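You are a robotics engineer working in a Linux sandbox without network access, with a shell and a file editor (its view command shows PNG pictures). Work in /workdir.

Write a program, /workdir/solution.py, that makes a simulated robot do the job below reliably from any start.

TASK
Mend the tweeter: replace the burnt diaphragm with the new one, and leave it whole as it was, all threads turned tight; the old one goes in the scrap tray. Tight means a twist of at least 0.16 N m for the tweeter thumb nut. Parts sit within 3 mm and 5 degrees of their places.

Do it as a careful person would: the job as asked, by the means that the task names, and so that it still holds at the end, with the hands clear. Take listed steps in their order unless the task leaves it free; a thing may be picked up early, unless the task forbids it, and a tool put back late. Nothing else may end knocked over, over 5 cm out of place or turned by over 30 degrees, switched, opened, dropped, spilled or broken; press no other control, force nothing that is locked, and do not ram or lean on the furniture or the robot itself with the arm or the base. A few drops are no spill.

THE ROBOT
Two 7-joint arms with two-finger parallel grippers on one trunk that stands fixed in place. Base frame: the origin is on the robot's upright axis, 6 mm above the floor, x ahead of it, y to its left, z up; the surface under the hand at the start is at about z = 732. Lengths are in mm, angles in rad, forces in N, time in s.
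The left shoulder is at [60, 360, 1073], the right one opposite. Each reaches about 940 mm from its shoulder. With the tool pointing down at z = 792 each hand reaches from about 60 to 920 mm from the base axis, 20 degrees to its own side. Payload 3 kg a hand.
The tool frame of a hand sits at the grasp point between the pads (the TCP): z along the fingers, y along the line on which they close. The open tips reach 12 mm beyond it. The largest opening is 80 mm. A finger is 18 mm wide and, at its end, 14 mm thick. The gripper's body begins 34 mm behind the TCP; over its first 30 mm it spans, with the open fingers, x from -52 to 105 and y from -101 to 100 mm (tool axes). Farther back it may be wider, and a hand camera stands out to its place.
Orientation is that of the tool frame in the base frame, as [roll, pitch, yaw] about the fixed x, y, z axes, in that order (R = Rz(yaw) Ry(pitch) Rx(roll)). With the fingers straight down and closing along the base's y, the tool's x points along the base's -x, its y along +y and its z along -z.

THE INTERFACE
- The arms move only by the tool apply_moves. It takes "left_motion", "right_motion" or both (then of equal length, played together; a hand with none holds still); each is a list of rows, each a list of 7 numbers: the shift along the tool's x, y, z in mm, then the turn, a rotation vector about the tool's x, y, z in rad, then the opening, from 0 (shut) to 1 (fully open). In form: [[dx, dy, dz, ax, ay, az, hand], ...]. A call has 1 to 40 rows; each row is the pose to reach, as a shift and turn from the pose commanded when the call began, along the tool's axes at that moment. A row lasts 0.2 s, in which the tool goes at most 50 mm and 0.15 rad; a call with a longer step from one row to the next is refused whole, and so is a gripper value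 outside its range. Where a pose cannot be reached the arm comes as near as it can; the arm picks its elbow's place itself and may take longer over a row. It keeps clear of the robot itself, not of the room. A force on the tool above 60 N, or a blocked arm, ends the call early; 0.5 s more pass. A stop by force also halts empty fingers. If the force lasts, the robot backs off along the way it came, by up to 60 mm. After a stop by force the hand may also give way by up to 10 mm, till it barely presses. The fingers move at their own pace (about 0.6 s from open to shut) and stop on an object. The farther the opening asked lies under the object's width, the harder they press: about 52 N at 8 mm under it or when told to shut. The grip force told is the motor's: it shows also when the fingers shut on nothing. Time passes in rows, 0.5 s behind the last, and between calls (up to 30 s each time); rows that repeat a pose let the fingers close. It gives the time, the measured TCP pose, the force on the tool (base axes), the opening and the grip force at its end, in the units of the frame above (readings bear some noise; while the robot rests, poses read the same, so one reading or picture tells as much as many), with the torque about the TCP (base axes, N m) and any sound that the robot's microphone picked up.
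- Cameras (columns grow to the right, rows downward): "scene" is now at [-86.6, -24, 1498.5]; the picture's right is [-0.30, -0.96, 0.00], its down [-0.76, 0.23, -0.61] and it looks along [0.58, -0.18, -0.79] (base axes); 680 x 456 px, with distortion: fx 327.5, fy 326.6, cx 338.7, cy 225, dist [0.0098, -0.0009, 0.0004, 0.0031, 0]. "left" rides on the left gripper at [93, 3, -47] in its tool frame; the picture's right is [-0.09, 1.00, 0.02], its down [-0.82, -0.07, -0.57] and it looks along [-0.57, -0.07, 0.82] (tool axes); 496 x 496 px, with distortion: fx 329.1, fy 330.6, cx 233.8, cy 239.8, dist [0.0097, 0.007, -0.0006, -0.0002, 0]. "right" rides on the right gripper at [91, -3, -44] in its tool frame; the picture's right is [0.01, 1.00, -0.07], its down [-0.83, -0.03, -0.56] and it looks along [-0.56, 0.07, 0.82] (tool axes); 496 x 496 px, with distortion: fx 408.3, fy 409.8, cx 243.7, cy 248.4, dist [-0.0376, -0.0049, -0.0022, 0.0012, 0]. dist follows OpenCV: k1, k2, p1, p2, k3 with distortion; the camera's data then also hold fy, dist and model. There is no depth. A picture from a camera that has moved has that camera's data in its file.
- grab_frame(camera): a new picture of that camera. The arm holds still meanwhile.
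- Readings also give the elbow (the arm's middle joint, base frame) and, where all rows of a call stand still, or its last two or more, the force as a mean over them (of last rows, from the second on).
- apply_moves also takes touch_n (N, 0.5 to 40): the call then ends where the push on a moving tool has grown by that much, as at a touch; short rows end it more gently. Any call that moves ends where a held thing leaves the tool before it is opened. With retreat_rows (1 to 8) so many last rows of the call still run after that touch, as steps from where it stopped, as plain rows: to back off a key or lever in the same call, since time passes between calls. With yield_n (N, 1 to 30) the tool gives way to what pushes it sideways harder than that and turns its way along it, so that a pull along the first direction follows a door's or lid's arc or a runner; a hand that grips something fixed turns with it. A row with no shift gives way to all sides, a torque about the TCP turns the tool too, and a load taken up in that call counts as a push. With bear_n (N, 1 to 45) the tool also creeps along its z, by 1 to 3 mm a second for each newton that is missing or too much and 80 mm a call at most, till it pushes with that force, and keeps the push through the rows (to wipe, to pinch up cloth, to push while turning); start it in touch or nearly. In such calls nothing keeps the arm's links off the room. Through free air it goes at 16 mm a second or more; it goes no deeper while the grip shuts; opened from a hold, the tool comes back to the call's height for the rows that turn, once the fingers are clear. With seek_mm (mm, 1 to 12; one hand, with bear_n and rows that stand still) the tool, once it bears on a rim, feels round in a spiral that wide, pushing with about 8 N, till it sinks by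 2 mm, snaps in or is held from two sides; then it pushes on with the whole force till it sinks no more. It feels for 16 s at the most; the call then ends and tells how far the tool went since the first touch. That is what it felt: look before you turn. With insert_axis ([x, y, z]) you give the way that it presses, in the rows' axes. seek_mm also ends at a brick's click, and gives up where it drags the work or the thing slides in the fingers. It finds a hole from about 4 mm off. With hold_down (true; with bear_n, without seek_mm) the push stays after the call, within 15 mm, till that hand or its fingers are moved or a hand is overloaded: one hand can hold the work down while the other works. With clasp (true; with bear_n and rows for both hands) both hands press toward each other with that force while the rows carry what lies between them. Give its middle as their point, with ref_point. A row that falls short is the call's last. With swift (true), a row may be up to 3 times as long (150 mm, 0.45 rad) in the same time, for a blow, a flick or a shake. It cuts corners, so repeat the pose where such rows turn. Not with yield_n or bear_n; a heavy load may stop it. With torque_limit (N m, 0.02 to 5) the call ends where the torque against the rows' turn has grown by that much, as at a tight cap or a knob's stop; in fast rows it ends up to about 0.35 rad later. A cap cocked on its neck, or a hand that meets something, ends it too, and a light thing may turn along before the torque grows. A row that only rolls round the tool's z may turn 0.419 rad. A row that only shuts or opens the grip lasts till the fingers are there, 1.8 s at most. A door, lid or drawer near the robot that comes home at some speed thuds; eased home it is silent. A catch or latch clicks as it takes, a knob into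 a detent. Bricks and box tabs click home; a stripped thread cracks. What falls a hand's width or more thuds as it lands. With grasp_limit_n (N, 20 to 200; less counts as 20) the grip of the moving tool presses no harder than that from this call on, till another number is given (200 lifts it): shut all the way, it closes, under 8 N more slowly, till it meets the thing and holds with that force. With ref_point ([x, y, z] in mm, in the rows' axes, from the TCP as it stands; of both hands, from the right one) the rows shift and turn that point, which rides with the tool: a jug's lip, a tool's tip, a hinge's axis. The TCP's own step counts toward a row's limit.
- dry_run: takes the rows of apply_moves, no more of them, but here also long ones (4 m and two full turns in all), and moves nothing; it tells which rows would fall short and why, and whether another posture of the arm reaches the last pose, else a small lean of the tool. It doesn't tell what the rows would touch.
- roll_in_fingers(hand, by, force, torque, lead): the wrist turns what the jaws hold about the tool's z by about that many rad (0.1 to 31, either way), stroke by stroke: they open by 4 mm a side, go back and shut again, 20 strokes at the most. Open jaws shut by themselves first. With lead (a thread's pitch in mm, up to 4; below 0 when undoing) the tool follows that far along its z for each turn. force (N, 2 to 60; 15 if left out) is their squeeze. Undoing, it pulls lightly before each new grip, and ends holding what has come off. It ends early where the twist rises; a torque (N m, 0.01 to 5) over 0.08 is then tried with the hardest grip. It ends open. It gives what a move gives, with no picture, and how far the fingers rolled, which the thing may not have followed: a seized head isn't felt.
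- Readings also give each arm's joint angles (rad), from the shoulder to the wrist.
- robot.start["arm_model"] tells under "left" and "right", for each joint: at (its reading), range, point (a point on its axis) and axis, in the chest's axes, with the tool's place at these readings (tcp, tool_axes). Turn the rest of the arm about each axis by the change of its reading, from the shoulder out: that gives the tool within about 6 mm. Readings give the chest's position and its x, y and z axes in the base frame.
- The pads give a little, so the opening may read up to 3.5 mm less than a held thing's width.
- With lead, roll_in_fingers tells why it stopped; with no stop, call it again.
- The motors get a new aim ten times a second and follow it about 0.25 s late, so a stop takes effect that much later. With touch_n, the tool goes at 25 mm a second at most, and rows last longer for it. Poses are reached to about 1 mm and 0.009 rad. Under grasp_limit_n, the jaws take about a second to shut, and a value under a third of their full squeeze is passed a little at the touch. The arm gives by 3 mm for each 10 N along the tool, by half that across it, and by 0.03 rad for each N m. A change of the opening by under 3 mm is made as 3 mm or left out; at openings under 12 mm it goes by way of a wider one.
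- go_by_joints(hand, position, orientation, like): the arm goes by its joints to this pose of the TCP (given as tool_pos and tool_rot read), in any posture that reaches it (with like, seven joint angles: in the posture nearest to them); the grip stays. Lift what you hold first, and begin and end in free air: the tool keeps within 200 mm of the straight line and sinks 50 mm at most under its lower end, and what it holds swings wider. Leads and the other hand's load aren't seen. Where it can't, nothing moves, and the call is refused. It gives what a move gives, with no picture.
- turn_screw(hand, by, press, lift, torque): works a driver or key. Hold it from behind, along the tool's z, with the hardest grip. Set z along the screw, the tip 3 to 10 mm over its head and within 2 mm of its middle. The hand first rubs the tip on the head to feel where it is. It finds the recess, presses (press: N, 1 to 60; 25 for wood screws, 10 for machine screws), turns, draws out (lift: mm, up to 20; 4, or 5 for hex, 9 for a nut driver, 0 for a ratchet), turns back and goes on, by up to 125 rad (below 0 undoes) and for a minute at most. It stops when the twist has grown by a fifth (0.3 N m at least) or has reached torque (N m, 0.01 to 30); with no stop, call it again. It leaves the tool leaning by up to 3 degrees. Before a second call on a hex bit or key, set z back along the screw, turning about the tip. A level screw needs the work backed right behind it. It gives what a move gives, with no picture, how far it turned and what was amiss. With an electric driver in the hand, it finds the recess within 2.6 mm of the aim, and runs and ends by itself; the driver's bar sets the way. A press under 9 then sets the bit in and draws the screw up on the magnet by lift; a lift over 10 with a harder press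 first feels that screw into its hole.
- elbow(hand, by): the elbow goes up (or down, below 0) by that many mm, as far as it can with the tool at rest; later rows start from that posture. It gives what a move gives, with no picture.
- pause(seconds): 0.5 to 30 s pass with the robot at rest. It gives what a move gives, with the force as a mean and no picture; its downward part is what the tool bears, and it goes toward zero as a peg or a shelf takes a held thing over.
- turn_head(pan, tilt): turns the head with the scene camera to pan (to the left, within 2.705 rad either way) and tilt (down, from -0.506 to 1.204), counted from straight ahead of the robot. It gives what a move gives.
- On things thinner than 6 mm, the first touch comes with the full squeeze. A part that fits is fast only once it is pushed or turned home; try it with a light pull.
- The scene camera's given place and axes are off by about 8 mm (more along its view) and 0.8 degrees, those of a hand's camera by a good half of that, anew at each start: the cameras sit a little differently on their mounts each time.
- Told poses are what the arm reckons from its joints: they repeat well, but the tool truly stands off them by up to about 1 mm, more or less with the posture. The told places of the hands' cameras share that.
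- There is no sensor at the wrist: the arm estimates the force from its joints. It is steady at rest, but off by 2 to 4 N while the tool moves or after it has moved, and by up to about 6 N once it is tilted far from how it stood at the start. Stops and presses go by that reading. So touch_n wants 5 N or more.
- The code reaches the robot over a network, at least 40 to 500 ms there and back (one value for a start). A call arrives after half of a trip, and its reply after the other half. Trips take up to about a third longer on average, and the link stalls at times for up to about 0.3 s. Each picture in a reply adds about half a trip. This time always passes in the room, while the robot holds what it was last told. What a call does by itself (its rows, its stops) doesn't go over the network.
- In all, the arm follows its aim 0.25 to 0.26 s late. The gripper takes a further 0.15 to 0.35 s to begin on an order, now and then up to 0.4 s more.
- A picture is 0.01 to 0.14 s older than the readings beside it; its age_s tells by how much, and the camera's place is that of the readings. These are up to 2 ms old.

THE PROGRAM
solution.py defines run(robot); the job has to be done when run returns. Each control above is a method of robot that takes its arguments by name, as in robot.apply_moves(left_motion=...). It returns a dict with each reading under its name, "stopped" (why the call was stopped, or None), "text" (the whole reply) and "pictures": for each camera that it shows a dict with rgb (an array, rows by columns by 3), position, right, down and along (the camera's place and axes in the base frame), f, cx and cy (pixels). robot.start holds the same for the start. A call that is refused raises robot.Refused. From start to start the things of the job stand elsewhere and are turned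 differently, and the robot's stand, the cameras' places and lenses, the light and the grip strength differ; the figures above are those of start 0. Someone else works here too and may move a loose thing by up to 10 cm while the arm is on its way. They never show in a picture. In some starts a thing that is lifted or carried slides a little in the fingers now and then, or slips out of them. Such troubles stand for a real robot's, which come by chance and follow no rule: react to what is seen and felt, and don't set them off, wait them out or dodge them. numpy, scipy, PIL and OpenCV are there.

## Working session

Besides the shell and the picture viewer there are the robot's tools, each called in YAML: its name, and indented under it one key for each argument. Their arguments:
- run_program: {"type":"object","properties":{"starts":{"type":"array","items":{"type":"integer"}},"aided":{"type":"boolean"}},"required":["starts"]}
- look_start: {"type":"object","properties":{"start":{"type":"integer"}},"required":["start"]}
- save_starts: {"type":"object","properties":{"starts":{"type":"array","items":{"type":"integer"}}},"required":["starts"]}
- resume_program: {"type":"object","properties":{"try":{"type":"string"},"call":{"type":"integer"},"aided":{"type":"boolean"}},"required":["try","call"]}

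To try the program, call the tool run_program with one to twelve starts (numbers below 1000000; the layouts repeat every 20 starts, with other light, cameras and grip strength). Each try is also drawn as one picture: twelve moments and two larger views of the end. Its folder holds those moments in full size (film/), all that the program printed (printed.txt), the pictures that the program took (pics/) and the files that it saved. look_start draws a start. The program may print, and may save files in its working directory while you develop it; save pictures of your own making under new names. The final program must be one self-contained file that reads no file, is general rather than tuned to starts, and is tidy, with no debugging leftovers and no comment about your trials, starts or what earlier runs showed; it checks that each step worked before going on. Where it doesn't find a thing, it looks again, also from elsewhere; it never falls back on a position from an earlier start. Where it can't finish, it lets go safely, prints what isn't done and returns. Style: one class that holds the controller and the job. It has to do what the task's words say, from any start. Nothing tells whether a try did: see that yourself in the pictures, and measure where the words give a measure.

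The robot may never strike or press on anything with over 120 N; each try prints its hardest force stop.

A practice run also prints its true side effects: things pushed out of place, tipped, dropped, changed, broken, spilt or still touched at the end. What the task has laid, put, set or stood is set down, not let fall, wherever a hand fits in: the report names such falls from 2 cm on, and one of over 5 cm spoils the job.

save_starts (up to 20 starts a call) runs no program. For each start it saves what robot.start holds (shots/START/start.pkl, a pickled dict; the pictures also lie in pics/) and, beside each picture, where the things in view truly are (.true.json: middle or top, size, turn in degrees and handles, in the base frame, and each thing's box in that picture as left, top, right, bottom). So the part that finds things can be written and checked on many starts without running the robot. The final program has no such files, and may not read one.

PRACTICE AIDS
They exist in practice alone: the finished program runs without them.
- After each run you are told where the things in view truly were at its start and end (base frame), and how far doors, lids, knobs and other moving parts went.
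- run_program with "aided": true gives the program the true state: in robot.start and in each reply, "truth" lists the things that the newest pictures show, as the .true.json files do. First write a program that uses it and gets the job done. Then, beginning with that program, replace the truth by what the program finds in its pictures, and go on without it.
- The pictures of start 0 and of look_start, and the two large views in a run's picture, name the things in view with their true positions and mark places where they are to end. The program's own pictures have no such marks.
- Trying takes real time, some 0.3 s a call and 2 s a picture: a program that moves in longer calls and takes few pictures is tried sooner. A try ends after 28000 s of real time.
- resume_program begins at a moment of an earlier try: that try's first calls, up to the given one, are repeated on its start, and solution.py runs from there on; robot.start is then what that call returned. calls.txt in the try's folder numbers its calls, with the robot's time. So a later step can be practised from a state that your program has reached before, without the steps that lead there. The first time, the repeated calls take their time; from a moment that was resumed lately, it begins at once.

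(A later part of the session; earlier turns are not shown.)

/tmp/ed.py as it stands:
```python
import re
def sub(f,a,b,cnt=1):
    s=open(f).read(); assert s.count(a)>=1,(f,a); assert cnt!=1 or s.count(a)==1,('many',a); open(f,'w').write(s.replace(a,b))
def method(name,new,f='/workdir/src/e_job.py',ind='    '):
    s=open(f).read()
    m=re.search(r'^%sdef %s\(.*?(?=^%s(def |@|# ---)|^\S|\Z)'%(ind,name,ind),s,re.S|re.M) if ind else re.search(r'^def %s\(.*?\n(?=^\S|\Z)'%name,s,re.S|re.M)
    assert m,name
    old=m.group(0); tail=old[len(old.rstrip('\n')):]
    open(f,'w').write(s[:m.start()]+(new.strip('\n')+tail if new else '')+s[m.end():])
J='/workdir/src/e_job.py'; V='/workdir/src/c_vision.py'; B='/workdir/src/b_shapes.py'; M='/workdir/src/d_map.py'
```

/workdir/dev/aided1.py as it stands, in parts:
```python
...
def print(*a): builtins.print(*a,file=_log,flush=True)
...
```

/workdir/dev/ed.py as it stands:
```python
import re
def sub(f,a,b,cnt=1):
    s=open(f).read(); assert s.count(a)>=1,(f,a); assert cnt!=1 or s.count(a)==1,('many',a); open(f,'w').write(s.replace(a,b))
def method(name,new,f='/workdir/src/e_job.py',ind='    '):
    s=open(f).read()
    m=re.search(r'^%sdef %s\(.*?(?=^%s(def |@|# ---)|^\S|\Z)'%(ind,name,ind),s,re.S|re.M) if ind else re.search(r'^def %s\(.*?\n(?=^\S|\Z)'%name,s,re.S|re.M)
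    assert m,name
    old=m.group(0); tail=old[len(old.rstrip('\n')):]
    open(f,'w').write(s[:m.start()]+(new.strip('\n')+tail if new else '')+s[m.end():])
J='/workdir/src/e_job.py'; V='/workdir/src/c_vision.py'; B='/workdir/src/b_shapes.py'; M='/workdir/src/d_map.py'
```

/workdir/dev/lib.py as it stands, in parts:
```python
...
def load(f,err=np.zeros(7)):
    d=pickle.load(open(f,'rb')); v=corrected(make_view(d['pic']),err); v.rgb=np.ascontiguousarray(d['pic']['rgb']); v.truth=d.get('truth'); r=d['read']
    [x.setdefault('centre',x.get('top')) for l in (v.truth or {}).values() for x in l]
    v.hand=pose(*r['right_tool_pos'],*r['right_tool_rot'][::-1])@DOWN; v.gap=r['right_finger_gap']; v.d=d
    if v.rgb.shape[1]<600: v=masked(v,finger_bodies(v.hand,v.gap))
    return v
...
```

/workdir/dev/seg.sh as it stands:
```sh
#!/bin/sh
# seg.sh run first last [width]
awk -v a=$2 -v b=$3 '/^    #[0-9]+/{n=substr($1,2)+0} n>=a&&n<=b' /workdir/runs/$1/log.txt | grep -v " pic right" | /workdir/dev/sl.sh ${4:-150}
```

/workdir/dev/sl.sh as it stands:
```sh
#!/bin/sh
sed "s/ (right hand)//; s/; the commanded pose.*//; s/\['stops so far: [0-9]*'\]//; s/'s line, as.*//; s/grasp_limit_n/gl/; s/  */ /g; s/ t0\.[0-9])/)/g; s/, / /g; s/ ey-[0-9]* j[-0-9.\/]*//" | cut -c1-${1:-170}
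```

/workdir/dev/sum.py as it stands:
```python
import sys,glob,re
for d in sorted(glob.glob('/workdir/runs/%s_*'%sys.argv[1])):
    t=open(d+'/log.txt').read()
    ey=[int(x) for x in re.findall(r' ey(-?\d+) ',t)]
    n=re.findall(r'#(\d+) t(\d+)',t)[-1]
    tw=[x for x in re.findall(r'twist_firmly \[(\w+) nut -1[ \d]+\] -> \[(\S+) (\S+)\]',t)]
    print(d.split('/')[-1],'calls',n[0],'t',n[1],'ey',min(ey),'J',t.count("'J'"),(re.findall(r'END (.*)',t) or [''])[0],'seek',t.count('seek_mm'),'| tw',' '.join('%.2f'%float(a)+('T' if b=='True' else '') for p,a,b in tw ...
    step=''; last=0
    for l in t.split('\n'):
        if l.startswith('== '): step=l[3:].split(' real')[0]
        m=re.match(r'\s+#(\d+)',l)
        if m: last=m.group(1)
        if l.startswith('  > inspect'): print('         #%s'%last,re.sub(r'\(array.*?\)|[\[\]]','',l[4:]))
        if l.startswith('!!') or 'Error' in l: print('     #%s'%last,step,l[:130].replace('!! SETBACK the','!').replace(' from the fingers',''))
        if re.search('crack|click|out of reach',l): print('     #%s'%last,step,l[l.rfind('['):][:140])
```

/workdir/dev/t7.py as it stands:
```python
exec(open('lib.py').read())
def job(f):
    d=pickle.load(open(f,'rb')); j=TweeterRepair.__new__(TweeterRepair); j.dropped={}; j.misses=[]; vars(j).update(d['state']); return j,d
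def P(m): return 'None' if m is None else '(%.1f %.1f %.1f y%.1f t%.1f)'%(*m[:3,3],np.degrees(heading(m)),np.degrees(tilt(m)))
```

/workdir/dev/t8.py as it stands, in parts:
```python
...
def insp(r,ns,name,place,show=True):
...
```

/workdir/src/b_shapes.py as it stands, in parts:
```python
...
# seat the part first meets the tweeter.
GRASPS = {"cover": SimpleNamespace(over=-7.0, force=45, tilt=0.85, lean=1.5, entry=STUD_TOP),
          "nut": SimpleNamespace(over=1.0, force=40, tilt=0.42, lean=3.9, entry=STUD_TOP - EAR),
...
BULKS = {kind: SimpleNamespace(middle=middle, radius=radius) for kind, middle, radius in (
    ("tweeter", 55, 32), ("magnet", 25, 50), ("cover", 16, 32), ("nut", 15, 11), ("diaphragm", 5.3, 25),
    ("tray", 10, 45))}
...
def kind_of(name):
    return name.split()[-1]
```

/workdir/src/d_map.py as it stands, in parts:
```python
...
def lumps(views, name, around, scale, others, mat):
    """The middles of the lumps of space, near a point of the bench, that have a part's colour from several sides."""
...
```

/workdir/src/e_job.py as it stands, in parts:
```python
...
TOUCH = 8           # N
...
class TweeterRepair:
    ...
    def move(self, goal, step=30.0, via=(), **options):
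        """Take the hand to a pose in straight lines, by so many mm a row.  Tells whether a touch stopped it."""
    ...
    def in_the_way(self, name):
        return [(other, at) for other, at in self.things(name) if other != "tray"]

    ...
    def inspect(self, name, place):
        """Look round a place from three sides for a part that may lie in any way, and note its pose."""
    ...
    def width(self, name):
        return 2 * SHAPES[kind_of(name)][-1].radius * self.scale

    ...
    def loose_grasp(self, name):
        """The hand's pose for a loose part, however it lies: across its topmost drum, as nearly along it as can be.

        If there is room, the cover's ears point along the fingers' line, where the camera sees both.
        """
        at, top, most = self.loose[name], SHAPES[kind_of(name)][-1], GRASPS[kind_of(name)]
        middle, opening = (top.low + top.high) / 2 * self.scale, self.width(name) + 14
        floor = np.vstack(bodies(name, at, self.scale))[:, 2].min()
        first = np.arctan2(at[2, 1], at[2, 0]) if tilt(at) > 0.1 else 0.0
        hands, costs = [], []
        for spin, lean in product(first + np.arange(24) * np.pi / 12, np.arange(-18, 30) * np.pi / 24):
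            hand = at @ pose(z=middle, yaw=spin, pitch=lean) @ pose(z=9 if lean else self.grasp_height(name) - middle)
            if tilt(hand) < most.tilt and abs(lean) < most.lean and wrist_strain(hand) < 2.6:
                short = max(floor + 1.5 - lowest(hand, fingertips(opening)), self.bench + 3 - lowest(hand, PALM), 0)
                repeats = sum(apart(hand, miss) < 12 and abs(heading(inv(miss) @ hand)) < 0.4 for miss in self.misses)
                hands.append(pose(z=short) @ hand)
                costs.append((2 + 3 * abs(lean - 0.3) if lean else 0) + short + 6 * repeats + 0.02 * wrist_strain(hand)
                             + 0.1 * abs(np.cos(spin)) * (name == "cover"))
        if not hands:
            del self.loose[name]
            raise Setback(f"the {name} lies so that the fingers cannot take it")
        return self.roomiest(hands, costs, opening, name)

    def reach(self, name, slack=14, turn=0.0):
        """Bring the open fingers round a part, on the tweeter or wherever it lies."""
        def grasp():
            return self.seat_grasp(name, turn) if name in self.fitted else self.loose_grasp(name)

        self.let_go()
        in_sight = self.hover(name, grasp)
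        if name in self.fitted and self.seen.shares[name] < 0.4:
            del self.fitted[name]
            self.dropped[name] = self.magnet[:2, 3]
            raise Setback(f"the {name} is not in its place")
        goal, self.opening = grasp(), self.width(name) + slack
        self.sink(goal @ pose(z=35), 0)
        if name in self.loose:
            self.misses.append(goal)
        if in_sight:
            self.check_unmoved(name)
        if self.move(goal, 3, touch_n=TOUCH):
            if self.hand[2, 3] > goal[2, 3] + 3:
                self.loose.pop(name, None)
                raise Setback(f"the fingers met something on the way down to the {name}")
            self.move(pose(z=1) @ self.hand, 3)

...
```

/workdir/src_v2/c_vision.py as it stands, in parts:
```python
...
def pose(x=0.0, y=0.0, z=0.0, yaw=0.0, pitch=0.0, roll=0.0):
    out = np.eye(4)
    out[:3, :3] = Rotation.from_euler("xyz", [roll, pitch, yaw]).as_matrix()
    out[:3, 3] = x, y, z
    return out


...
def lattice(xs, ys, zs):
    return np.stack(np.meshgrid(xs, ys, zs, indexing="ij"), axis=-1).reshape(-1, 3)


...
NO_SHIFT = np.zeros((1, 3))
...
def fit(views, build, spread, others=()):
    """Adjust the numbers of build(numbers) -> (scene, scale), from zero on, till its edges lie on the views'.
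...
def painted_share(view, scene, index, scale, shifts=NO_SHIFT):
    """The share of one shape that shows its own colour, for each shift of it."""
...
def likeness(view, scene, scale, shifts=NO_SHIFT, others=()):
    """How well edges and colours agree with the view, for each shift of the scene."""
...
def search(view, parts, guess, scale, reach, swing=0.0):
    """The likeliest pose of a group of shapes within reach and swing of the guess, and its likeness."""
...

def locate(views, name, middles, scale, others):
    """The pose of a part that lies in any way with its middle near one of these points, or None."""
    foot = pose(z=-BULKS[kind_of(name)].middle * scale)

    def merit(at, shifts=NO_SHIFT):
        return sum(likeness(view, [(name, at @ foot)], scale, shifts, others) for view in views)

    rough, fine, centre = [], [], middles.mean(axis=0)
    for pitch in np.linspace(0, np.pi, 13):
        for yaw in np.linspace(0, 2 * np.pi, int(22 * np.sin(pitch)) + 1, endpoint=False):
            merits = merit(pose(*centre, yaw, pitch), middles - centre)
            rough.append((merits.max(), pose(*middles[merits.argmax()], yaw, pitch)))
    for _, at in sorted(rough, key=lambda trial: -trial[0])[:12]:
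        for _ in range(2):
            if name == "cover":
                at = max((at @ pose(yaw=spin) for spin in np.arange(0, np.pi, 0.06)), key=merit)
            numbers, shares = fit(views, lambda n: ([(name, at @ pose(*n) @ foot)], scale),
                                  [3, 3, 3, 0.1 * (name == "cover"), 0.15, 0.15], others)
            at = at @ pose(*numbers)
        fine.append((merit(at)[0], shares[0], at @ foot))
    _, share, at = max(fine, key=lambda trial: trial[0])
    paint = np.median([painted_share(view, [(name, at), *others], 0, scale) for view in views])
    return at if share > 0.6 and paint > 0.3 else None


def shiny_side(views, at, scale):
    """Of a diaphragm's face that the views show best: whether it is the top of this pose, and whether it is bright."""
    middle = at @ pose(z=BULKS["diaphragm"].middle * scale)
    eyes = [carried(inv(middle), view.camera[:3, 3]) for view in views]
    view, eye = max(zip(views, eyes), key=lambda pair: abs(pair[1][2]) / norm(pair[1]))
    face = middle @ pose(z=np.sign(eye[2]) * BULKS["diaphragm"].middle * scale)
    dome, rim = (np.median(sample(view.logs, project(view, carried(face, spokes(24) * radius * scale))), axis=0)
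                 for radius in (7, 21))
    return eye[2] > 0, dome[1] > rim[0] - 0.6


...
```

resume_program:
  try: "019_start66"
  call: 162
  aided: true

```text
start 66: the program ran to its end; ended at 1815 s after 495 calls; force stops 0; side effects: hd scrap was pushed out of place; picture: runs/021_start66/film.png
truly, at the start (base frame, mm): horn tweeter magnet middle [600.0, 12.0, 771.0], turned -26.0 degrees; throat cover middle [600.0, 12.0, 804.0], turned -26.0 degrees; new diaphragm middle [518.0, -257.0, 749.0], turned 51.0 degrees; tweeter thumb nut middle [556.0, 33.0, 803.0], turned 169.0 degrees; tweeter thumb nut middle [644.0, -9.0, 803.0], turned -100.0 degrees; burnt diaphragm middle [600.0, 12.0, 788.0], turned -26.0 degrees; scrap top [638.0, -224.0, 745.0], turned 121.0 degrees; scrap tray middle [638.0, -224.0, 752.0], turned 121.0 degrees; yellow plug middle [586.0, 156.0, 747.0], turned -134.0 degrees; yellow patch lead middle [525.0, 244.0, 744.0]; yellow plug middle [615.0, 235.0, 747.0], turned -124.0 degrees; green patch lead middle [534.0, 307.0, 746.0]; level meter middle [715.0, 208.0, 765.0], turned -60.0 degrees; green plug middle [620.0, 318.0, 747.0], turned -47.0 degrees; leaflet middle [930.0, -181.0, 875.0], turned -93.0 degrees; green plug middle [594.0, 397.0, 747.0], turned -45.0 degrees
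truly, at the end (base frame, mm): horn tweeter magnet middle [600.0, 12.0, 771.0], turned -25.0 degrees; throat cover middle [599.0, -146.0, 770.0], turned -81.0 degrees; new diaphragm middle [518.0, -257.0, 749.0], turned 51.0 degrees; tweeter thumb nut middle [471.0, -113.0, 757.0], turned 32.0 degrees; tweeter thumb nut middle [504.0, -152.0, 757.0], turned -93.0 degrees; burnt diaphragm middle [600.0, 12.0, 788.0], turned -25.0 degrees; scrap top [661.0, -310.0, 745.0], turned 106.0 degrees; leaflet middle [930.0, -181.0, 875.0], turned -93.0 degrees; scrap tray middle [661.0, -310.0, 752.0], turned 106.0 degrees; green patch lead middle [534.0, 307.0, 746.0]; orange plug middle [578.0, 414.0, 748.0], turned -57.0 degrees; yellow patch lead middle [525.0, 244.0, 744.0]; green plug middle [594.0, 397.0, 747.0], turned -45.0 degrees; green plug middle [620.0, 318.0, 747.0], turned -47.0 degrees; blue plug middle [580.0, 563.0, 748.0], turned -87.0 degrees; yellow plug middle [615.0, 235.0, 747.0], turned -124.0 degrees
Gave up, as the cover is nowhere to be seen. Not done: take off the cover, scrap the old diaphragm, put on the new diaphragm, put on the cover, screw the first nut tight, screw the second nut tight, check the tweeter.
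```

```bash
cd /workdir/dev && python sum.py 021; ./seg.sh 021_start66 162 215 150
```

```text
021_start66 calls 657 t 1815 ey -378 J 6 real 2271 cpu 1246 seek 0 | tw 
     #170 reach [cover] ['right hand out of reach, approached as far as the arm can: row 4 (row 4: the arm is stretched; short by 9.0 mm and 0.0 rad)']
     #174 reach [cover] ! fingers did not get hold of the cover
         #194 inspect cover -> False , 'None')
         #205 inspect cover -> False , 'None')
         #216 inspect cover -> False , 'None')
         #235 inspect cover -> False , 'None')
         #246 inspect cover -> False , 'None')
         #257 inspect cover -> False , 'None')
     #257 hunt [cover] ! cover is nowhere to be seen
         #275 inspect cover -> False , 'None')
         #286 inspect cover -> False , 'None')
         #297 inspect cover -> False , 'None')
         #314 inspect cover -> False , 'None')
         #325 inspect cover -> False , 'None')
         #336 inspect cover -> False , 'None')
     #336 hunt [cover] ! cover is nowhere to be seen
         #354 inspect cover -> False , 'None')
         #365 inspect cover -> False , 'None')
         #376 inspect cover -> False , 'None')
         #395 inspect cover -> False , 'None')
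         #406 inspect cover -> False , 'None')
         #417 inspect cover -> False , 'None')
     #417 hunt [cover] ! cover is nowhere to be seen
         #435 inspect cover -> False , 'None')
         #446 inspect cover -> False , 'None')
         #457 inspect cover -> False , 'None')
         #474 inspect cover -> False , 'None')
         #485 inspect cover -> False , 'None')
         #496 inspect cover -> False , 'None')
     #496 hunt [cover] ! cover is nowhere to be seen
         #514 inspect cover -> False , 'None')
         #525 inspect cover -> False , 'None')
         #536 inspect cover -> False , 'None')
         #555 inspect cover -> False , 'None')
         #566 inspect cover -> False , 'None')
         #577 inspect cover -> False , 'None')
     #577 hunt [cover] ! cover is nowhere to be seen
         #595 inspect cover -> False , 'None')
         #606 inspect cover -> False , 'None')
         #617 inspect cover -> False , 'None')
         #634 inspect cover -> False , 'None')
         #645 inspect cover -> False , 'None')
         #656 inspect cover -> False , 'None')
     #656 hunt [cover] ! cover is nowhere to be seen
 #163 t348 5 (636.6 -151.5 937.3 y90.1) F [1.8 -0.1 1.4] Mz -0.09 g 79.7 0.0 
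 #164 t350 5 (638.8 -151.3 924.3 y50.1) F [0.9 -0.6 0.3] Mz -0.08 g 79.7 0.0 
 #165 t351 5 (640.9 -151.0 912.4 y10.0) F [1.2 0.4 1.5] Mz -0.04 g 79.7 0.0 
 #166 t352 3 (642.1 -150.5 904.4 y-13.8) F [2.3 0.1 0.0] Mz 0.11 g 79.7 0.1 
 > see_loose [cover] -> (607.2 -145.0 784.4 y113.8 t124.7) 
 #168 t354 5 (657.3 -147.0 904.5 y-13.8 t28.1) F [3.1 0.0 0.7] Mz -0.11 g 51.7 0.1 
 #169 t356 3 (665.8 -145.7 905.7 y-13.9 t42.8) F [1.3 1.5 0.2] Mz 0.08 g 51.7 0.0 
 #170 t357 5 (663.8 -146.4 843.7 y-14.0 t43.7) F [1.0 0.8 0.7] Mz 0.03 g 51.7 0.0 ['right hand out of reach approached as far as the arm can: row 4 (r
 #171 t358 1 (662.9 -146.9 826.6 y-14.0 t44.1) F [2.5 0.8 0.4] Mz -0.08 g 51.7 0.0 
 > see_loose [cover] -> (607.1 -144.9 784.4 y113.8 t124.7) 
 #173 t363 19 {'touch_n': 8} (644.0 -149.0 776.4 y-13.6 t44.3) F [2.0 2.2 0.6] Mz 0.16 g 51.7 0.2 
 TRUE cov[621 -153 700 y-72 t124] nut[572 -137 741 y-167 t0] [504 -152 741 y-93 t0]
 #174 t365 2 {'gl': 45} (643.6 -149.1 776.9 y-14.0 t44.6) F [1.5 1.9 0.8] Mz 0.1 g 0.0 34.6 
 TRUE cov[599 -146 697 y-81 t125] nut[471 -113 741 y32 t180] [504 -152 741 y-93 t0]
!! SETBACK the fingers did not get hold of the cover
 #175 t366 2 (643.5 -149.1 776.9 y-14.0 t44.6) F [1.6 1.9 0.8] Mz 0.12 g 10.1 0.0 
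 #176 t368 5 (644.0 -149.3 867.9 y-14.1 t44.6) F [2.0 1.5 0.2] Mz 0.11 g 10.1 0.1 
 #177 t369 2 (643.8 -149.4 904.1 y-14.0 t44.6) F [2.3 0.8 0.2] Mz -0.16 g 10.1 0.1 
== take_off [cover] real 360
== take [cover] real 360
== reach [cover] real 360
== hunt [cover] real 360
 #178 t370 3 (643.7 -149.4 944.9 y-14.0 t44.5) F [1.6 1.5 0.7] Mz -0.14 g 10.1 0.0 
 #179 t372 5 (592.0 -242.5 1029.0 y-5.3 t25.5) F [2.5 1.1 0.4] Mz -0.02 g 10.1 0.1 
 #180 t373 3 (560.5 -297.2 1080.6 y0.2 t14.4) F [1.9 0.2 0.6] Mz -0.01 g 10.1 0.1 
 #182 t375 4 (559.7 -165.7 1081.9 y0.0 t14.5) F [1.7 -0.7 0.5] Mz -0.05 g 10.1 0.1 
 #184 t377 4 (561.2 -17.7 1082.3 y0.1 t14.5) F [1.7 0.3 0.2] Mz -0.16 g 10.1 0.0 
 #186 t380 5 (577.4 -114.1 971.2 y-5.2 t2.2) F [1.6 -0.1 1.8] Mz -0.17 g 79.9 0.0 
 #187 t380 1 (581.1 -133.7 949.7 y-6.0) F [3.1 -0.7 1.4] Mz -0.14 g 79.9 0.1 
 #189 t382 5 (585.1 -141.5 948.9 y32.2) F [3.0 0.2 1.3] Mz -0.18 g 79.9 0.0 
 #190 t384 4 (589.1 -149.5 949.1 y62.8) F [2.1 0.2 0.8] Mz -0.3 g 79.9 0.0 
 #192 t386 5 (598.2 -147.5 949.4 y100.9) F [2.1 1.2 1.2] Mz -0.07 g 79.9 0.1 
 #193 t387 4 (605.6 -146.8 949.7 y131.6) F [2.4 0.3 1.3] Mz -0.1 g 79.9 0.0 
 > inspect [cover] -> False (array([ 596. -136.]) 'None')
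 #195 t405 5 (645.3 -192.3 949.7 y91.6) F [2.2 1.1 0.6] Mz -0.23 g 79.9 0.2 
 #196 t407 5 (685.5 -238.5 949.4 y52.2) F [0.5 0.2 1.3] Mz -0.11 g 79.9 0.1 
 #197 t408 5 (726.0 -283.4 949.8 y12.6) F [2.3 0.9 0.4] Mz -0.08 g 79.9 0.0 
 #198 t410 5 (765.6 -329.4 949.9 y-27.2) F [1.3 0.4 1.3] Mz -0.06 g 79.9 0.1 
 #200 t412 5 (767.7 -339.1 949.6 y11.6) F [1.6 0.8 0.5] Mz 0.03 g 79.9 0.0 
 #201 t414 4 (768.8 -346.5 948.9 y42.4) F [1.6 1.1 0.2] Mz -0.06 g 79.9 0.0 
 #203 t415 5 (778.3 -347.9 949.1 y80.3) F [2.1 -0.2 0.3] Mz -0.06 g 79.9 0.1 
 #204 t417 4 (785.6 -349.6 949.6 y110.5) F [1.1 0.2 1.0] Mz -0.1 g 79.9 0.0 
 > inspect [cover] -> False (array([ 880. -336.]) 'None')
 #206 t449 5 (782.0 -298.3 949.7 y71.0) F [1.3 0.5 0.8] Mz -0.15 g 79.9 0.1 
 #207 t450 5 (778.0 -246.1 949.7 y31.8) F [2.5 -0.6 0.4] Mz -0.14 g 79.9 0.1 
 #208 t452 5 (774.5 -194.8 949.9 y-7.5) F [0.2 -0.1 0.4] Mz 0.0 g 79.9 0.0 
 #209 t453 1 (773.0 -184.5 949.9 y-15.2) F [1.1 -0.6 1.2] Mz -0.05 g 79.9 0.0 
 #211 t455 5 (776.8 -192.3 949.9 y23.0) F [2.7 1.3 1.2] Mz -0.17 g 79.9 0.1 
 #212 t456 4 (779.1 -199.3 949.6 y53.5) F [1.0 0.3 1.2] Mz -0.07 g 79.9 0.1 
 #214 t458 5 (788.7 -200.4 950.1 y91.4) F [1.6 0.2 0.0] Mz -0.14 g 79.9 0.2 
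 #215 t459 4 (796.2 -200.8 949.4 y122.1) F [1.5 -0.1 0.5] Mz -0.03 g 79.9 0.0 
```

```bash
cd /workdir/dev && cat show.py t8.py; python show.py 021_start66 167 172 188 191 194
```

```text
exec(open('t7.py').read().split("if __name__")[0])
r=sys.argv[1]; ims=[]
for n in sys.argv[2:]:
    d=pickle.load(open('../runs/%s/x_%03d.pkl'%(r,int(n)),'rb')); im=np.ascontiguousarray(d['pic']['rgb']); im=cv2.resize(im,(496,496)); cv2.putText(im,n,(5,20),0,0.7,(255,255,255),2); ims.append(im)
sheet(ims,3)
exec(open('t7.py').read().split("if __name__")[0])
def insp(r,ns,name,place,show=True):
    j,d=job('../runs/%s/x_%03d.pkl'%(r,ns[0]))
    views=[load('../runs/%s/x_%03d.pkl'%(r,n),j.lens) for n in ns]
    others, steps = j.in_the_way(name), np.arange(-9, 10, 3.0)
    plain=[j.without_lookalikes(v,name) for v in views]
    m=lumps(plain,name,[*place,j.bench],j.scale,others,j.mat); print('lump',m); m=m[0] if m else None
    t=time.time(); at=None if m is None else locate(views,name,m+lattice(steps,steps,steps),j.scale,others); print(P(at),time.time()-t)
    if show:
        a=at if at is not None else pose(*place,j.bench)
        sheet([draw(v,[(name,a)],j.scale,496,True) for v in plain]+[draw(v,[(name,a)],j.scale,496) for v in plain],3)
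    return j,views,at
if __name__=='__main__': insp(sys.argv[1],list(map(int,sys.argv[2].split(','))),sys.argv[3],list(map(float,sys.argv[4:6])))
```

View /workdir/pics/a.png

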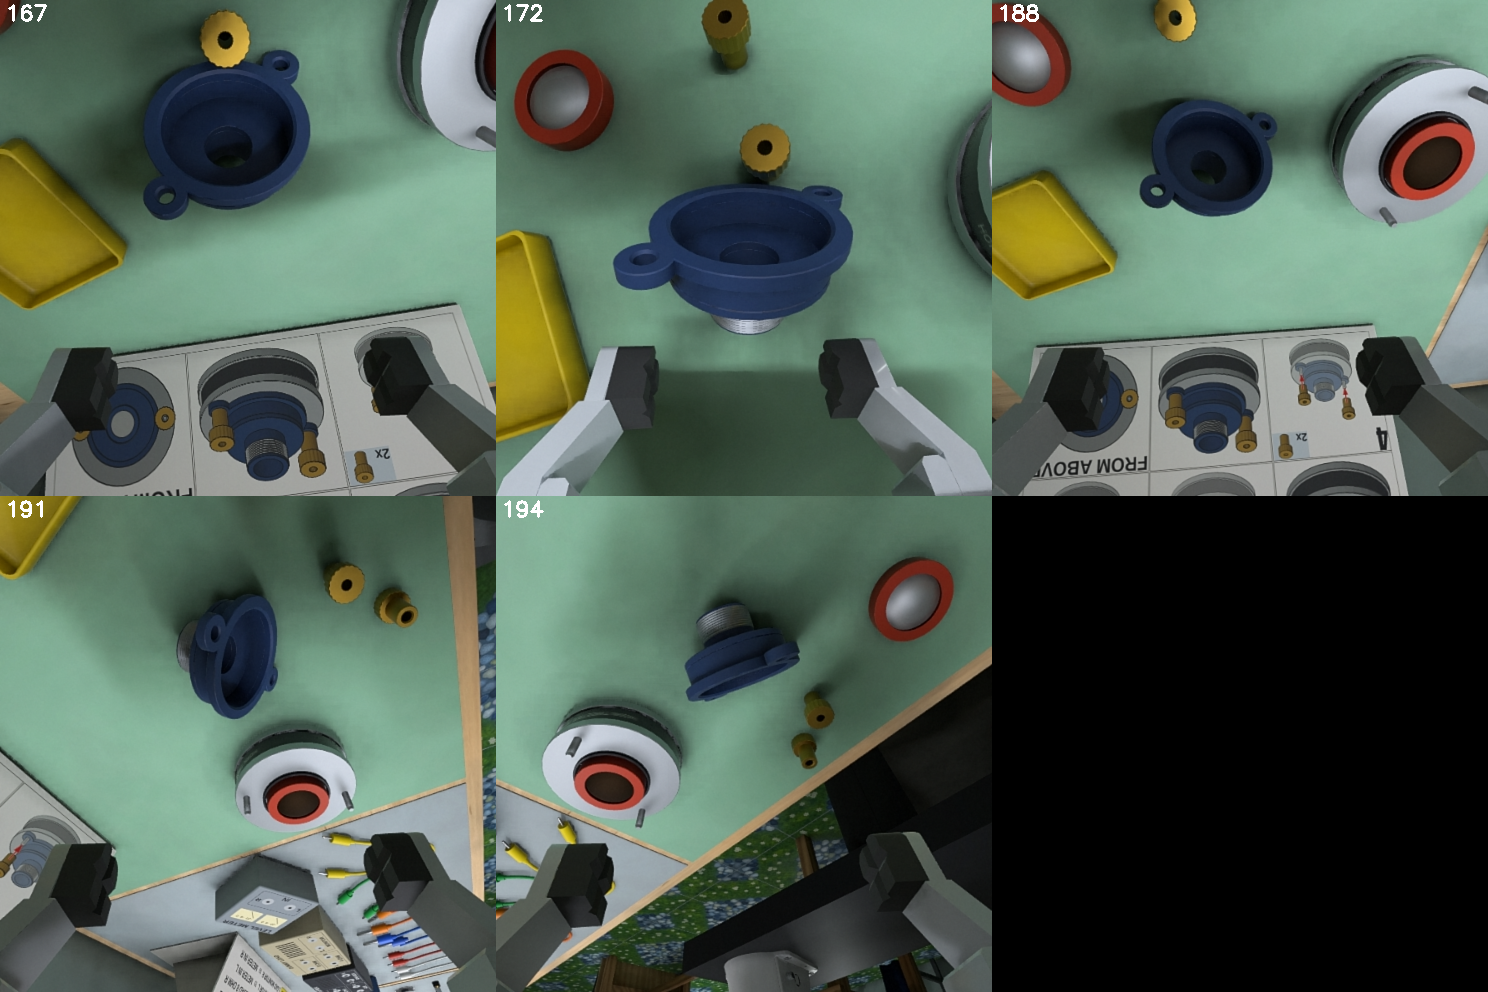

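```bash
cd /workdir/dev && cat > /tmp/v.py <<'E'
exec(open('t8.py').read().split("if __name__=='__main__': insp")[0])
src=open('/workdir/src/c_vision.py').read(); s=src[src.index('def locate'):src.index('def shiny_side')]
exec(s.replace("    return at if share > 0.6 and paint > 0.3 else None","    print([(round(float(m),2),round(s,2),P(a)) for m,s,a in sorted(fine,key=lambda t:-t[0])[:4]],paint); return at"))
insp('021_start66',[188,191,194],'cover',[596,-136])
E
python /tmp/v.py
```

```text
lump [array([ 590.52, -143.29,  777.28])]
[(2.48, np.float64(0.86), '(580.8 -137.8 784.3 y99.2 t124.7)'), (2.03, np.float64(0.56), '(580.5 -136.7 784.3 y92.7 t120.5)'), (1.57, np.float64(0.43), '(601.0 -148.3 761.8 y-90.7 t61.0)'), (1.57, np.float64(0.46), '(603.9 -146.3 768.7 y68.1 t89.2)')] 0.86818516
(580.8 -137.8 784.3 y99.2 t124.7) 15.64359426498413
```

View /workdir/pics/a.png

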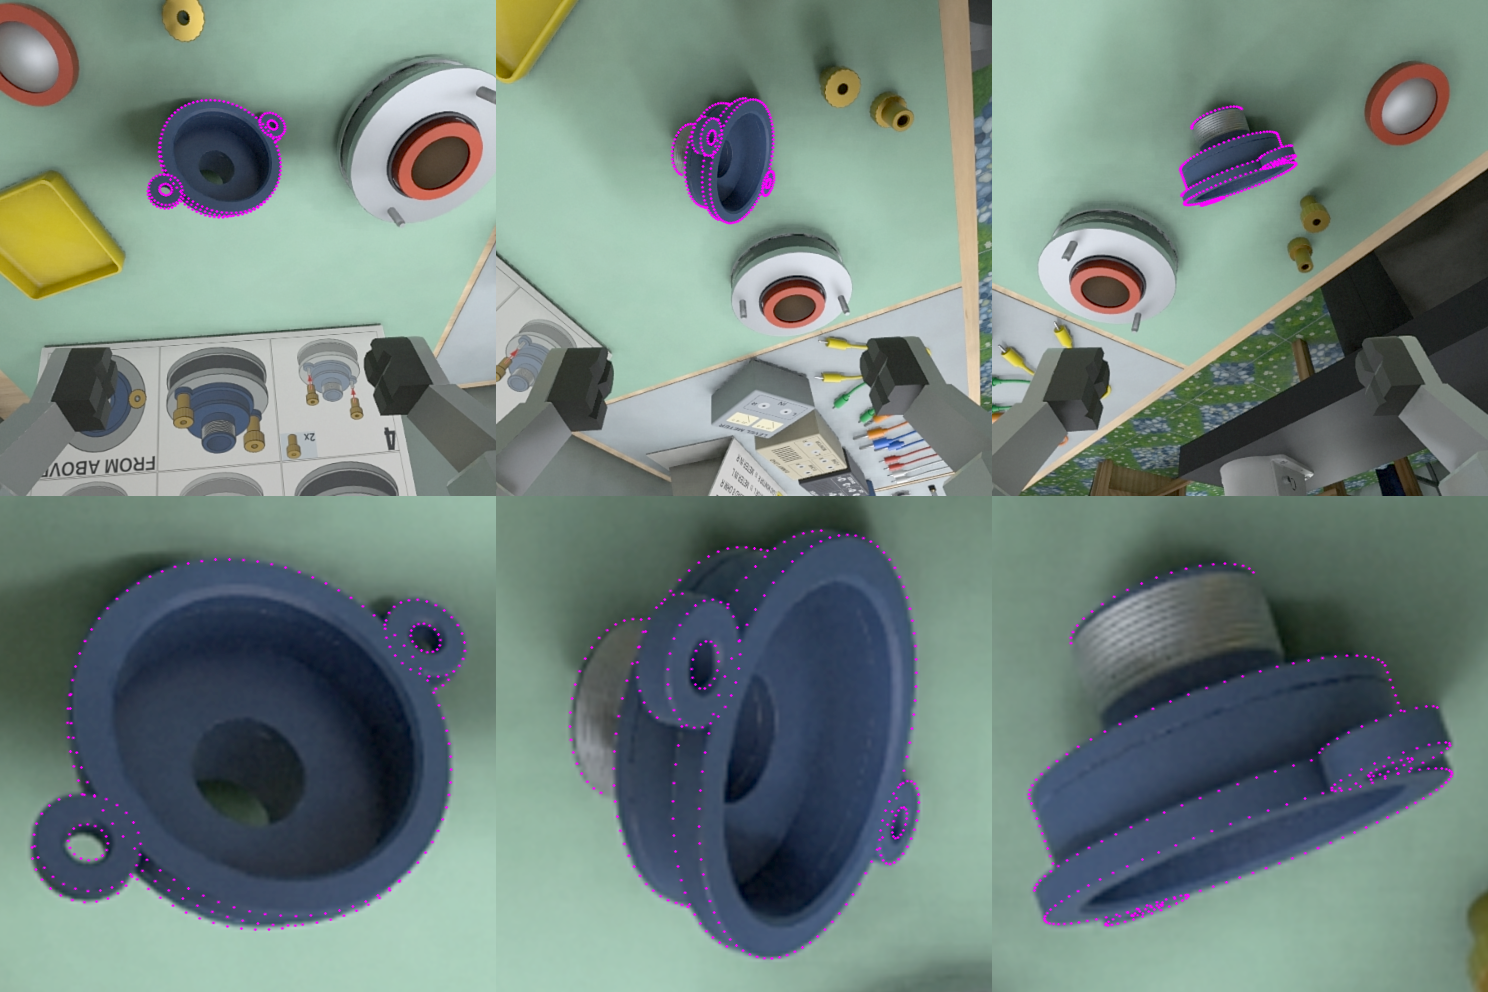

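```bash
cd /workdir/dev && cat > /tmp/e5.py <<'E'
exec(open('/workdir/dev/ed.py').read())
method('locate','''
def locate(views, name, middles, scale, others):
    """The pose of a part that lies in any way with its middle near one of these points, or None."""
    foot = pose(z=-BULKS[kind_of(name)].middle * scale)

    def merit(at, shifts=NO_SHIFT):
        return sum(likeness(view, [(name, at @ foot)], scale, shifts, others) for view in views)

    def refined(at):
        if name == "cover":
            at = max((at @ pose(yaw=spin) for spin in np.arange(0, np.pi, 0.08)), key=merit)
        numbers, shares = fit(views, lambda n: ([(name, at @ pose(*n) @ foot)], scale),
                              [3, 3, 3, 0.1 * (name == "cover"), 0.15, 0.15], others)
        return merit(at @ pose(*numbers))[0], shares[0], at @ pose(*numbers)

    trials, centre = [], middles.mean(axis=0)
    count = 19 if name == "cover" else 13
    for pitch in np.linspace(0, np.pi, count):
        for yaw in np.linspace(0, 2 * np.pi, int(1.7 * count * np.sin(pitch)) + 1, endpoint=False):
            merits = merit(pose(*centre, yaw, 0, pitch), middles - centre)
            trials.append((merits.max(), 0, pose(*middles[merits.argmax()], yaw, 0, pitch)))
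    for kept in (12, 8, 3, 1):
        trials = [refined(at) for _, _, at in sorted(trials, key=lambda trial: -trial[0])[:kept]]
    _, share, at = trials[0]
    paint = np.median([painted_share(view, [(name, at @ foot), *others], 0, scale) for view in views])
    return at @ foot if share > 0.6 and paint > 0.3 else None
''',V,'')
sub(V,'''    for pitch in np.linspace(0, np.pi, count):
        for yaw in np.linspace(0, 2 * np.pi, int(1.7 * count * np.sin(pitch)) + 1, endpoint=False):
            merits = merit(pose(*centre, yaw, 0, pitch), middles - centre)
            trials.append((merits.max(), 0, pose(*middles[merits.argmax()], yaw, 0, pitch)))
''','''    for roll in np.linspace(0, np.pi, count):
        for yaw in np.linspace(0, 2 * np.pi, int(1.7 * count * np.sin(roll)) + 1, endpoint=False):
            merits = merit(pose(*centre, yaw, 0, roll), middles - centre)
            trials.append((merits.max(), 0, pose(*middles[merits.argmax()], yaw, 0, roll)))
''')
sub(B,"tilt=0.85, lean=1.5,","tilt=0.85, lean=1.6,")
sub(J,"middle, opening = (top.low + top.high) / 2 * self.scale, self.width(name) + 14","middle, opening = max((top.low + top.high) / 2, top.high - 8) * self.scale, self.width(name) + 14")
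sub(J,"if self.move(goal, 3, touch_n=TOUCH):\n            if self.hand","if self.move(goal, 3, via=[goal @ pose(z=30)], touch_n=TOUCH):\n            if self.hand")
E
python /tmp/e5.py; cat > t11.py <<'E'
# re-run all logged inspections offline
exec(open('t7.py').read())
import re
from multiprocessing import Pool
cases=[]
for d in sorted(sum((glob.glob('../runs/%s*'%a) for a in sys.argv[2:]),[])):
    pics=[]
    for l in open(d+'/log.txt'):
        m=re.match(r'\s+#(\d+) pic',l)
        if m: pics.append(int(m[1]))
        m=re.match(r"  > inspect \[(.*?)\] -> (\w+) \(array\(\[(.*?),(.*?)\]\), '(.*?)'",l)
        if m and re.search(sys.argv[1],m[1]): cases.append((d,pics[-3:],m[1],np.array([float(m[3]),float(m[4])]),m[5] if m[2]=='True' else 'None'))
TN={'cover':'throat cover','new diaphragm':'new diaphragm','old diaphragm':'burnt diaphragm'}
def one(c):
    d,ns,name,place,old=c
    j,x=job('%s/x_%03d.pkl'%(d,ns[0])); vs=[load('%s/x_%03d.pkl'%(d,n),j.lens) for n in ns]
    t=min(vs[-1].truth[TN.get(name,'tweeter thumb nut')],key=lambda t:norm(t['centre'][:2]-place))
    if norm(t['centre'][:2]-place)>130: return
    it=iter(vs); j.look=lambda:next(it); j.move=j.rise=lambda *a,**k:None; t0=time.time()
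    r=j.inspect(name,place)
    print(d[-11:],ns[-1],name,'old',old,'new',P(j.loose[name]) if r else None,'true',t['centre'][:2],t.get('tilt',0),'%.0fs'%(time.time()-t0),flush=True)
with Pool(2) as p: p.map(one,cases,1)
E
time python t11.py cover 021 019 018
```

```text
019_start65 508 cover old (567.7 -129.6 778.5 y-118.0 t0.2) new (567.7 -129.6 778.4 y-117.9 t0.2) true [568.0, -130.0] 0 19s
019_start66 144 cover old None new None true [627.0, -149.0] 125 21s
019_start66 162 cover old (606.9 -145.4 784.4 y113.9 t124.7) new None true [627.0, -149.0] 125 19s
019_start66 193 cover old (607.1 -145.3 784.2 y113.5 t124.6) new None true [627.0, -149.0] 124 19s
019_start66 221 cover old (606.7 -145.5 784.3 y113.6 t124.6) new None true [626.0, -149.0] 124 20s
019_start66 250 cover old (606.3 -145.2 784.5 y113.7 t124.6) new None true [626.0, -149.0] 124 20s
019_start66 277 cover old (605.8 -145.5 784.4 y114.1 t124.6) new None true [626.0, -149.0] 124 20s
019_start73 241 cover old (539.6 -65.4 766.6 y86.7 t0.1) new (539.6 -65.3 766.6 y86.7 t0.1) true [540.0, -65.0] 0 20s
019_start75 150 cover old (618.6 -152.5 730.9 y150.1 t0.4) new (618.6 -152.5 730.9 y-30.0 t0.4) true [619.0, -153.0] 0 20s
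019_start79 273 cover old (678.4 61.3 784.1 y53.3 t12.5) new (678.4 61.3 784.1 y-126.7 t12.4) true [682.0, 58.0] 12 20s
021_start66 194 cover old None new None true [599.0, -146.0] 125 20s
021_start66 235 cover old None new None true [599.0, -146.0] 125 20s
021_start66 275 cover old None new None true [599.0, -146.0] 125 19s
021_start66 314 cover old None new None true [599.0, -146.0] 125 20s
021_start66 354 cover old None new None true [599.0, -146.0] 125 20s
021_start66 395 cover old None new None true [599.0, -146.0] 125 19s
021_start66 435 cover old None new None true [599.0, -146.0] 125 19s
021_start66 474 cover old None new None true [599.0, -146.0] 125 21s
021_start66 514 cover old None new None true [599.0, -146.0] 125 20s
021_start66 555 cover old None new None true [599.0, -146.0] 125 20s
021_start66 595 cover old None new None true [599.0, -146.0] 125 20s
021_start66 634 cover old None new None true [599.0, -146.0] 125 20s
real	3m43.547s
user	7m18.409s
sys	0m0.798s
```

```bash
cd /workdir/dev && cat > /tmp/v.py <<'E'
exec(open('t7.py').read())
from multiprocessing import Pool
def case(c):
    r,ns,place,axis_yaw=c
    j,d=job('../runs/%s/x_%03d.pkl'%(r,ns[0])); views=[load('../runs/%s/x_%03d.pkl'%(r,n),j.lens) for n in ns]; name='cover'; scale=j.scale
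    others, steps = j.in_the_way(name), np.arange(-9, 10, 3.0)
    m=lumps(views,name,[*place,j.bench],j.scale,others,j.mat)[0]; foot=pose(z=-16*scale); out=[str(m)]
    middles=m+lattice(steps,steps,steps-4); centre=middles.mean(0)
    for blur,g in ((0,1),(2.5,2),(4,3),(-4,3)):
        if blur<0:
            vs=[]
            for v in views:
                dy,dx=np.gradient(cv2.GaussianBlur(v.paints['cover'],(0,0),-blur)); vs.append(SimpleNamespace(**{**vars(v),'grain':np.dstack([dx*dx-dy*dy,2*dx*dy])*6.3*blur**2}))
        else: vs=[SimpleNamespace(**{**vars(v),'grain':g*cv2.GaussianBlur(v.grain,(0,0),blur)}) if blur else v for v in views]
        T=[]
        for roll in np.linspace(0,np.pi,13):
            for yaw in np.linspace(0,2*np.pi,int(22*np.sin(roll))+1,endpoint=False):
                me=sum(likeness(v,[(name,pose(*centre,yaw,0,roll)@foot)],scale,middles-centre,others) for v in vs); T.append((me.max(),np.degrees(yaw),np.degrees(roll),*(middles[me.argmax()]-centre)))
        T=np.array(sorted(T,reverse=True)); good=np.flatnonzero((abs(T[:,1]-axis_yaw)<20)&(abs(T[:,2]-125)<15))
        out.append('blur %s ranks %s top %s good %s'%(blur,good,T[0],T[good[0]]))
    print('\n'.join(out))
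with Pool(2) as p: p.map(case,[('021_start66',[188,191,194],[596,-136],68),('019_start66',[156,159,162],[624,-140],80)])
E
python /tmp/v.py
```

```text
[ 617.21 -146.73  776.66]
blur 0 ranks [52 68 89 91] top [  1.27 300.    15.     6.    -0.    -9.  ] good [  0.99  72.   120.     6.    -3.     0.  ]
blur 2.5 ranks [28 45 53 67] top [  1.65 300.    15.     6.    -0.    -9.  ] good [  1.39  72.   120.     6.    -3.     0.  ]
blur 4 ranks [19 31 40 62] top [ 1.97  0.    0.    6.    3.   -9.  ] good [  1.7  72.  120.    6.   -3.   -3. ]
blur -4 ranks [35 49 59 76] top [  1.21 337.5   45.    -0.    -0.    -9.  ] good [  1.03  72.   120.     3.    -3.     6.  ]
[ 590.52 -143.29  777.28]
blur 0 ranks [44 54 61] top [  1.23 252.    60.     0.     3.    -9.  ] good [  0.98  54.   120.     6.     0.    -6.  ]
blur 2.5 ranks [19 30 33] top [  1.61 300.    15.     6.     0.    -9.  ] good [  1.42  72.   120.     3.    -3.    -9.  ]
blur 4 ranks [ 6 16 19] top [  1.94 300.    15.     6.     0.    -9.  ] good [  1.83  72.   120.     3.    -3.    -9.  ]
blur -4 ranks [36 42 56] top [  1.18 261.82  30.     0.     3.     0.  ] good [  0.98  67.5  135.     6.     0.    -6.  ]
```

```bash
cd /workdir/dev && sed -i 's/^from multiprocessing import Pool$/from multiprocessing import Pool\nSHAPES["cover"][0].painted=True; SHAPES["cover"][-1].painted=False/' /tmp/v.py && python /tmp/v.py; grep -n '"cover": \[' -A2 ../src_v1/b_shapes.py
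```

```text
[ 590.52 -143.29  777.28]
blur 0 ranks [0 1 2] top [  1.35  72.   120.     6.     0.    -9.  ] good [  1.35  72.   120.     6.     0.    -9.  ]
blur 2.5 ranks [0 1 2] top [  1.83  72.   120.     6.     0.    -9.  ] good [  1.83  72.   120.     6.     0.    -9.  ]
blur 4 ranks [0 1 2] top [  2.24  72.   120.     6.     0.    -9.  ] good [  2.24  72.   120.     6.     0.    -9.  ]
blur -4 ranks [0 1 2] top [  1.34  67.5  135.     6.     0.    -9.  ] good [  1.34  67.5  135.     6.     0.    -9.  ]
[ 617.21 -146.73  776.66]
blur 0 ranks [ 0  1  2 10] top [  1.36  72.   120.     6.    -3.     0.  ] good [  1.36  72.   120.     6.    -3.     0.  ]
blur 2.5 ranks [0 1 2 9] top [  1.77  72.   120.     6.    -3.     0.  ] good [  1.77  72.   120.     6.    -3.     0.  ]
blur 4 ranks [ 0  1  2 13] top [  2.08  72.   120.     6.    -3.    -3.  ] good [  2.08  72.   120.     6.    -3.    -3.  ]
blur -4 ranks [0 1 3 4] top [  1.38  90.   135.     6.    -0.    -6.  ] good [  1.38  90.   135.     6.    -0.    -6.  ]
18:    "cover": [drum(35.6, 0.0, 4.8, "tb", painted=False), drum(31.2, 4.8, 19.7, "ts"),
19-              *(drum(8.6, 0.0, EAR, "tbh", 3.2, x) for x in (STUD_OUT, -STUD_OUT)), drum(16.2, 19.7, 41.8, "th", 11.3)],
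20-    "nut": [drum(6.4, 0.0, 17.5, "bs"), drum(9.8, 17.5, 27.3, "tbsh", 2.85)],
```

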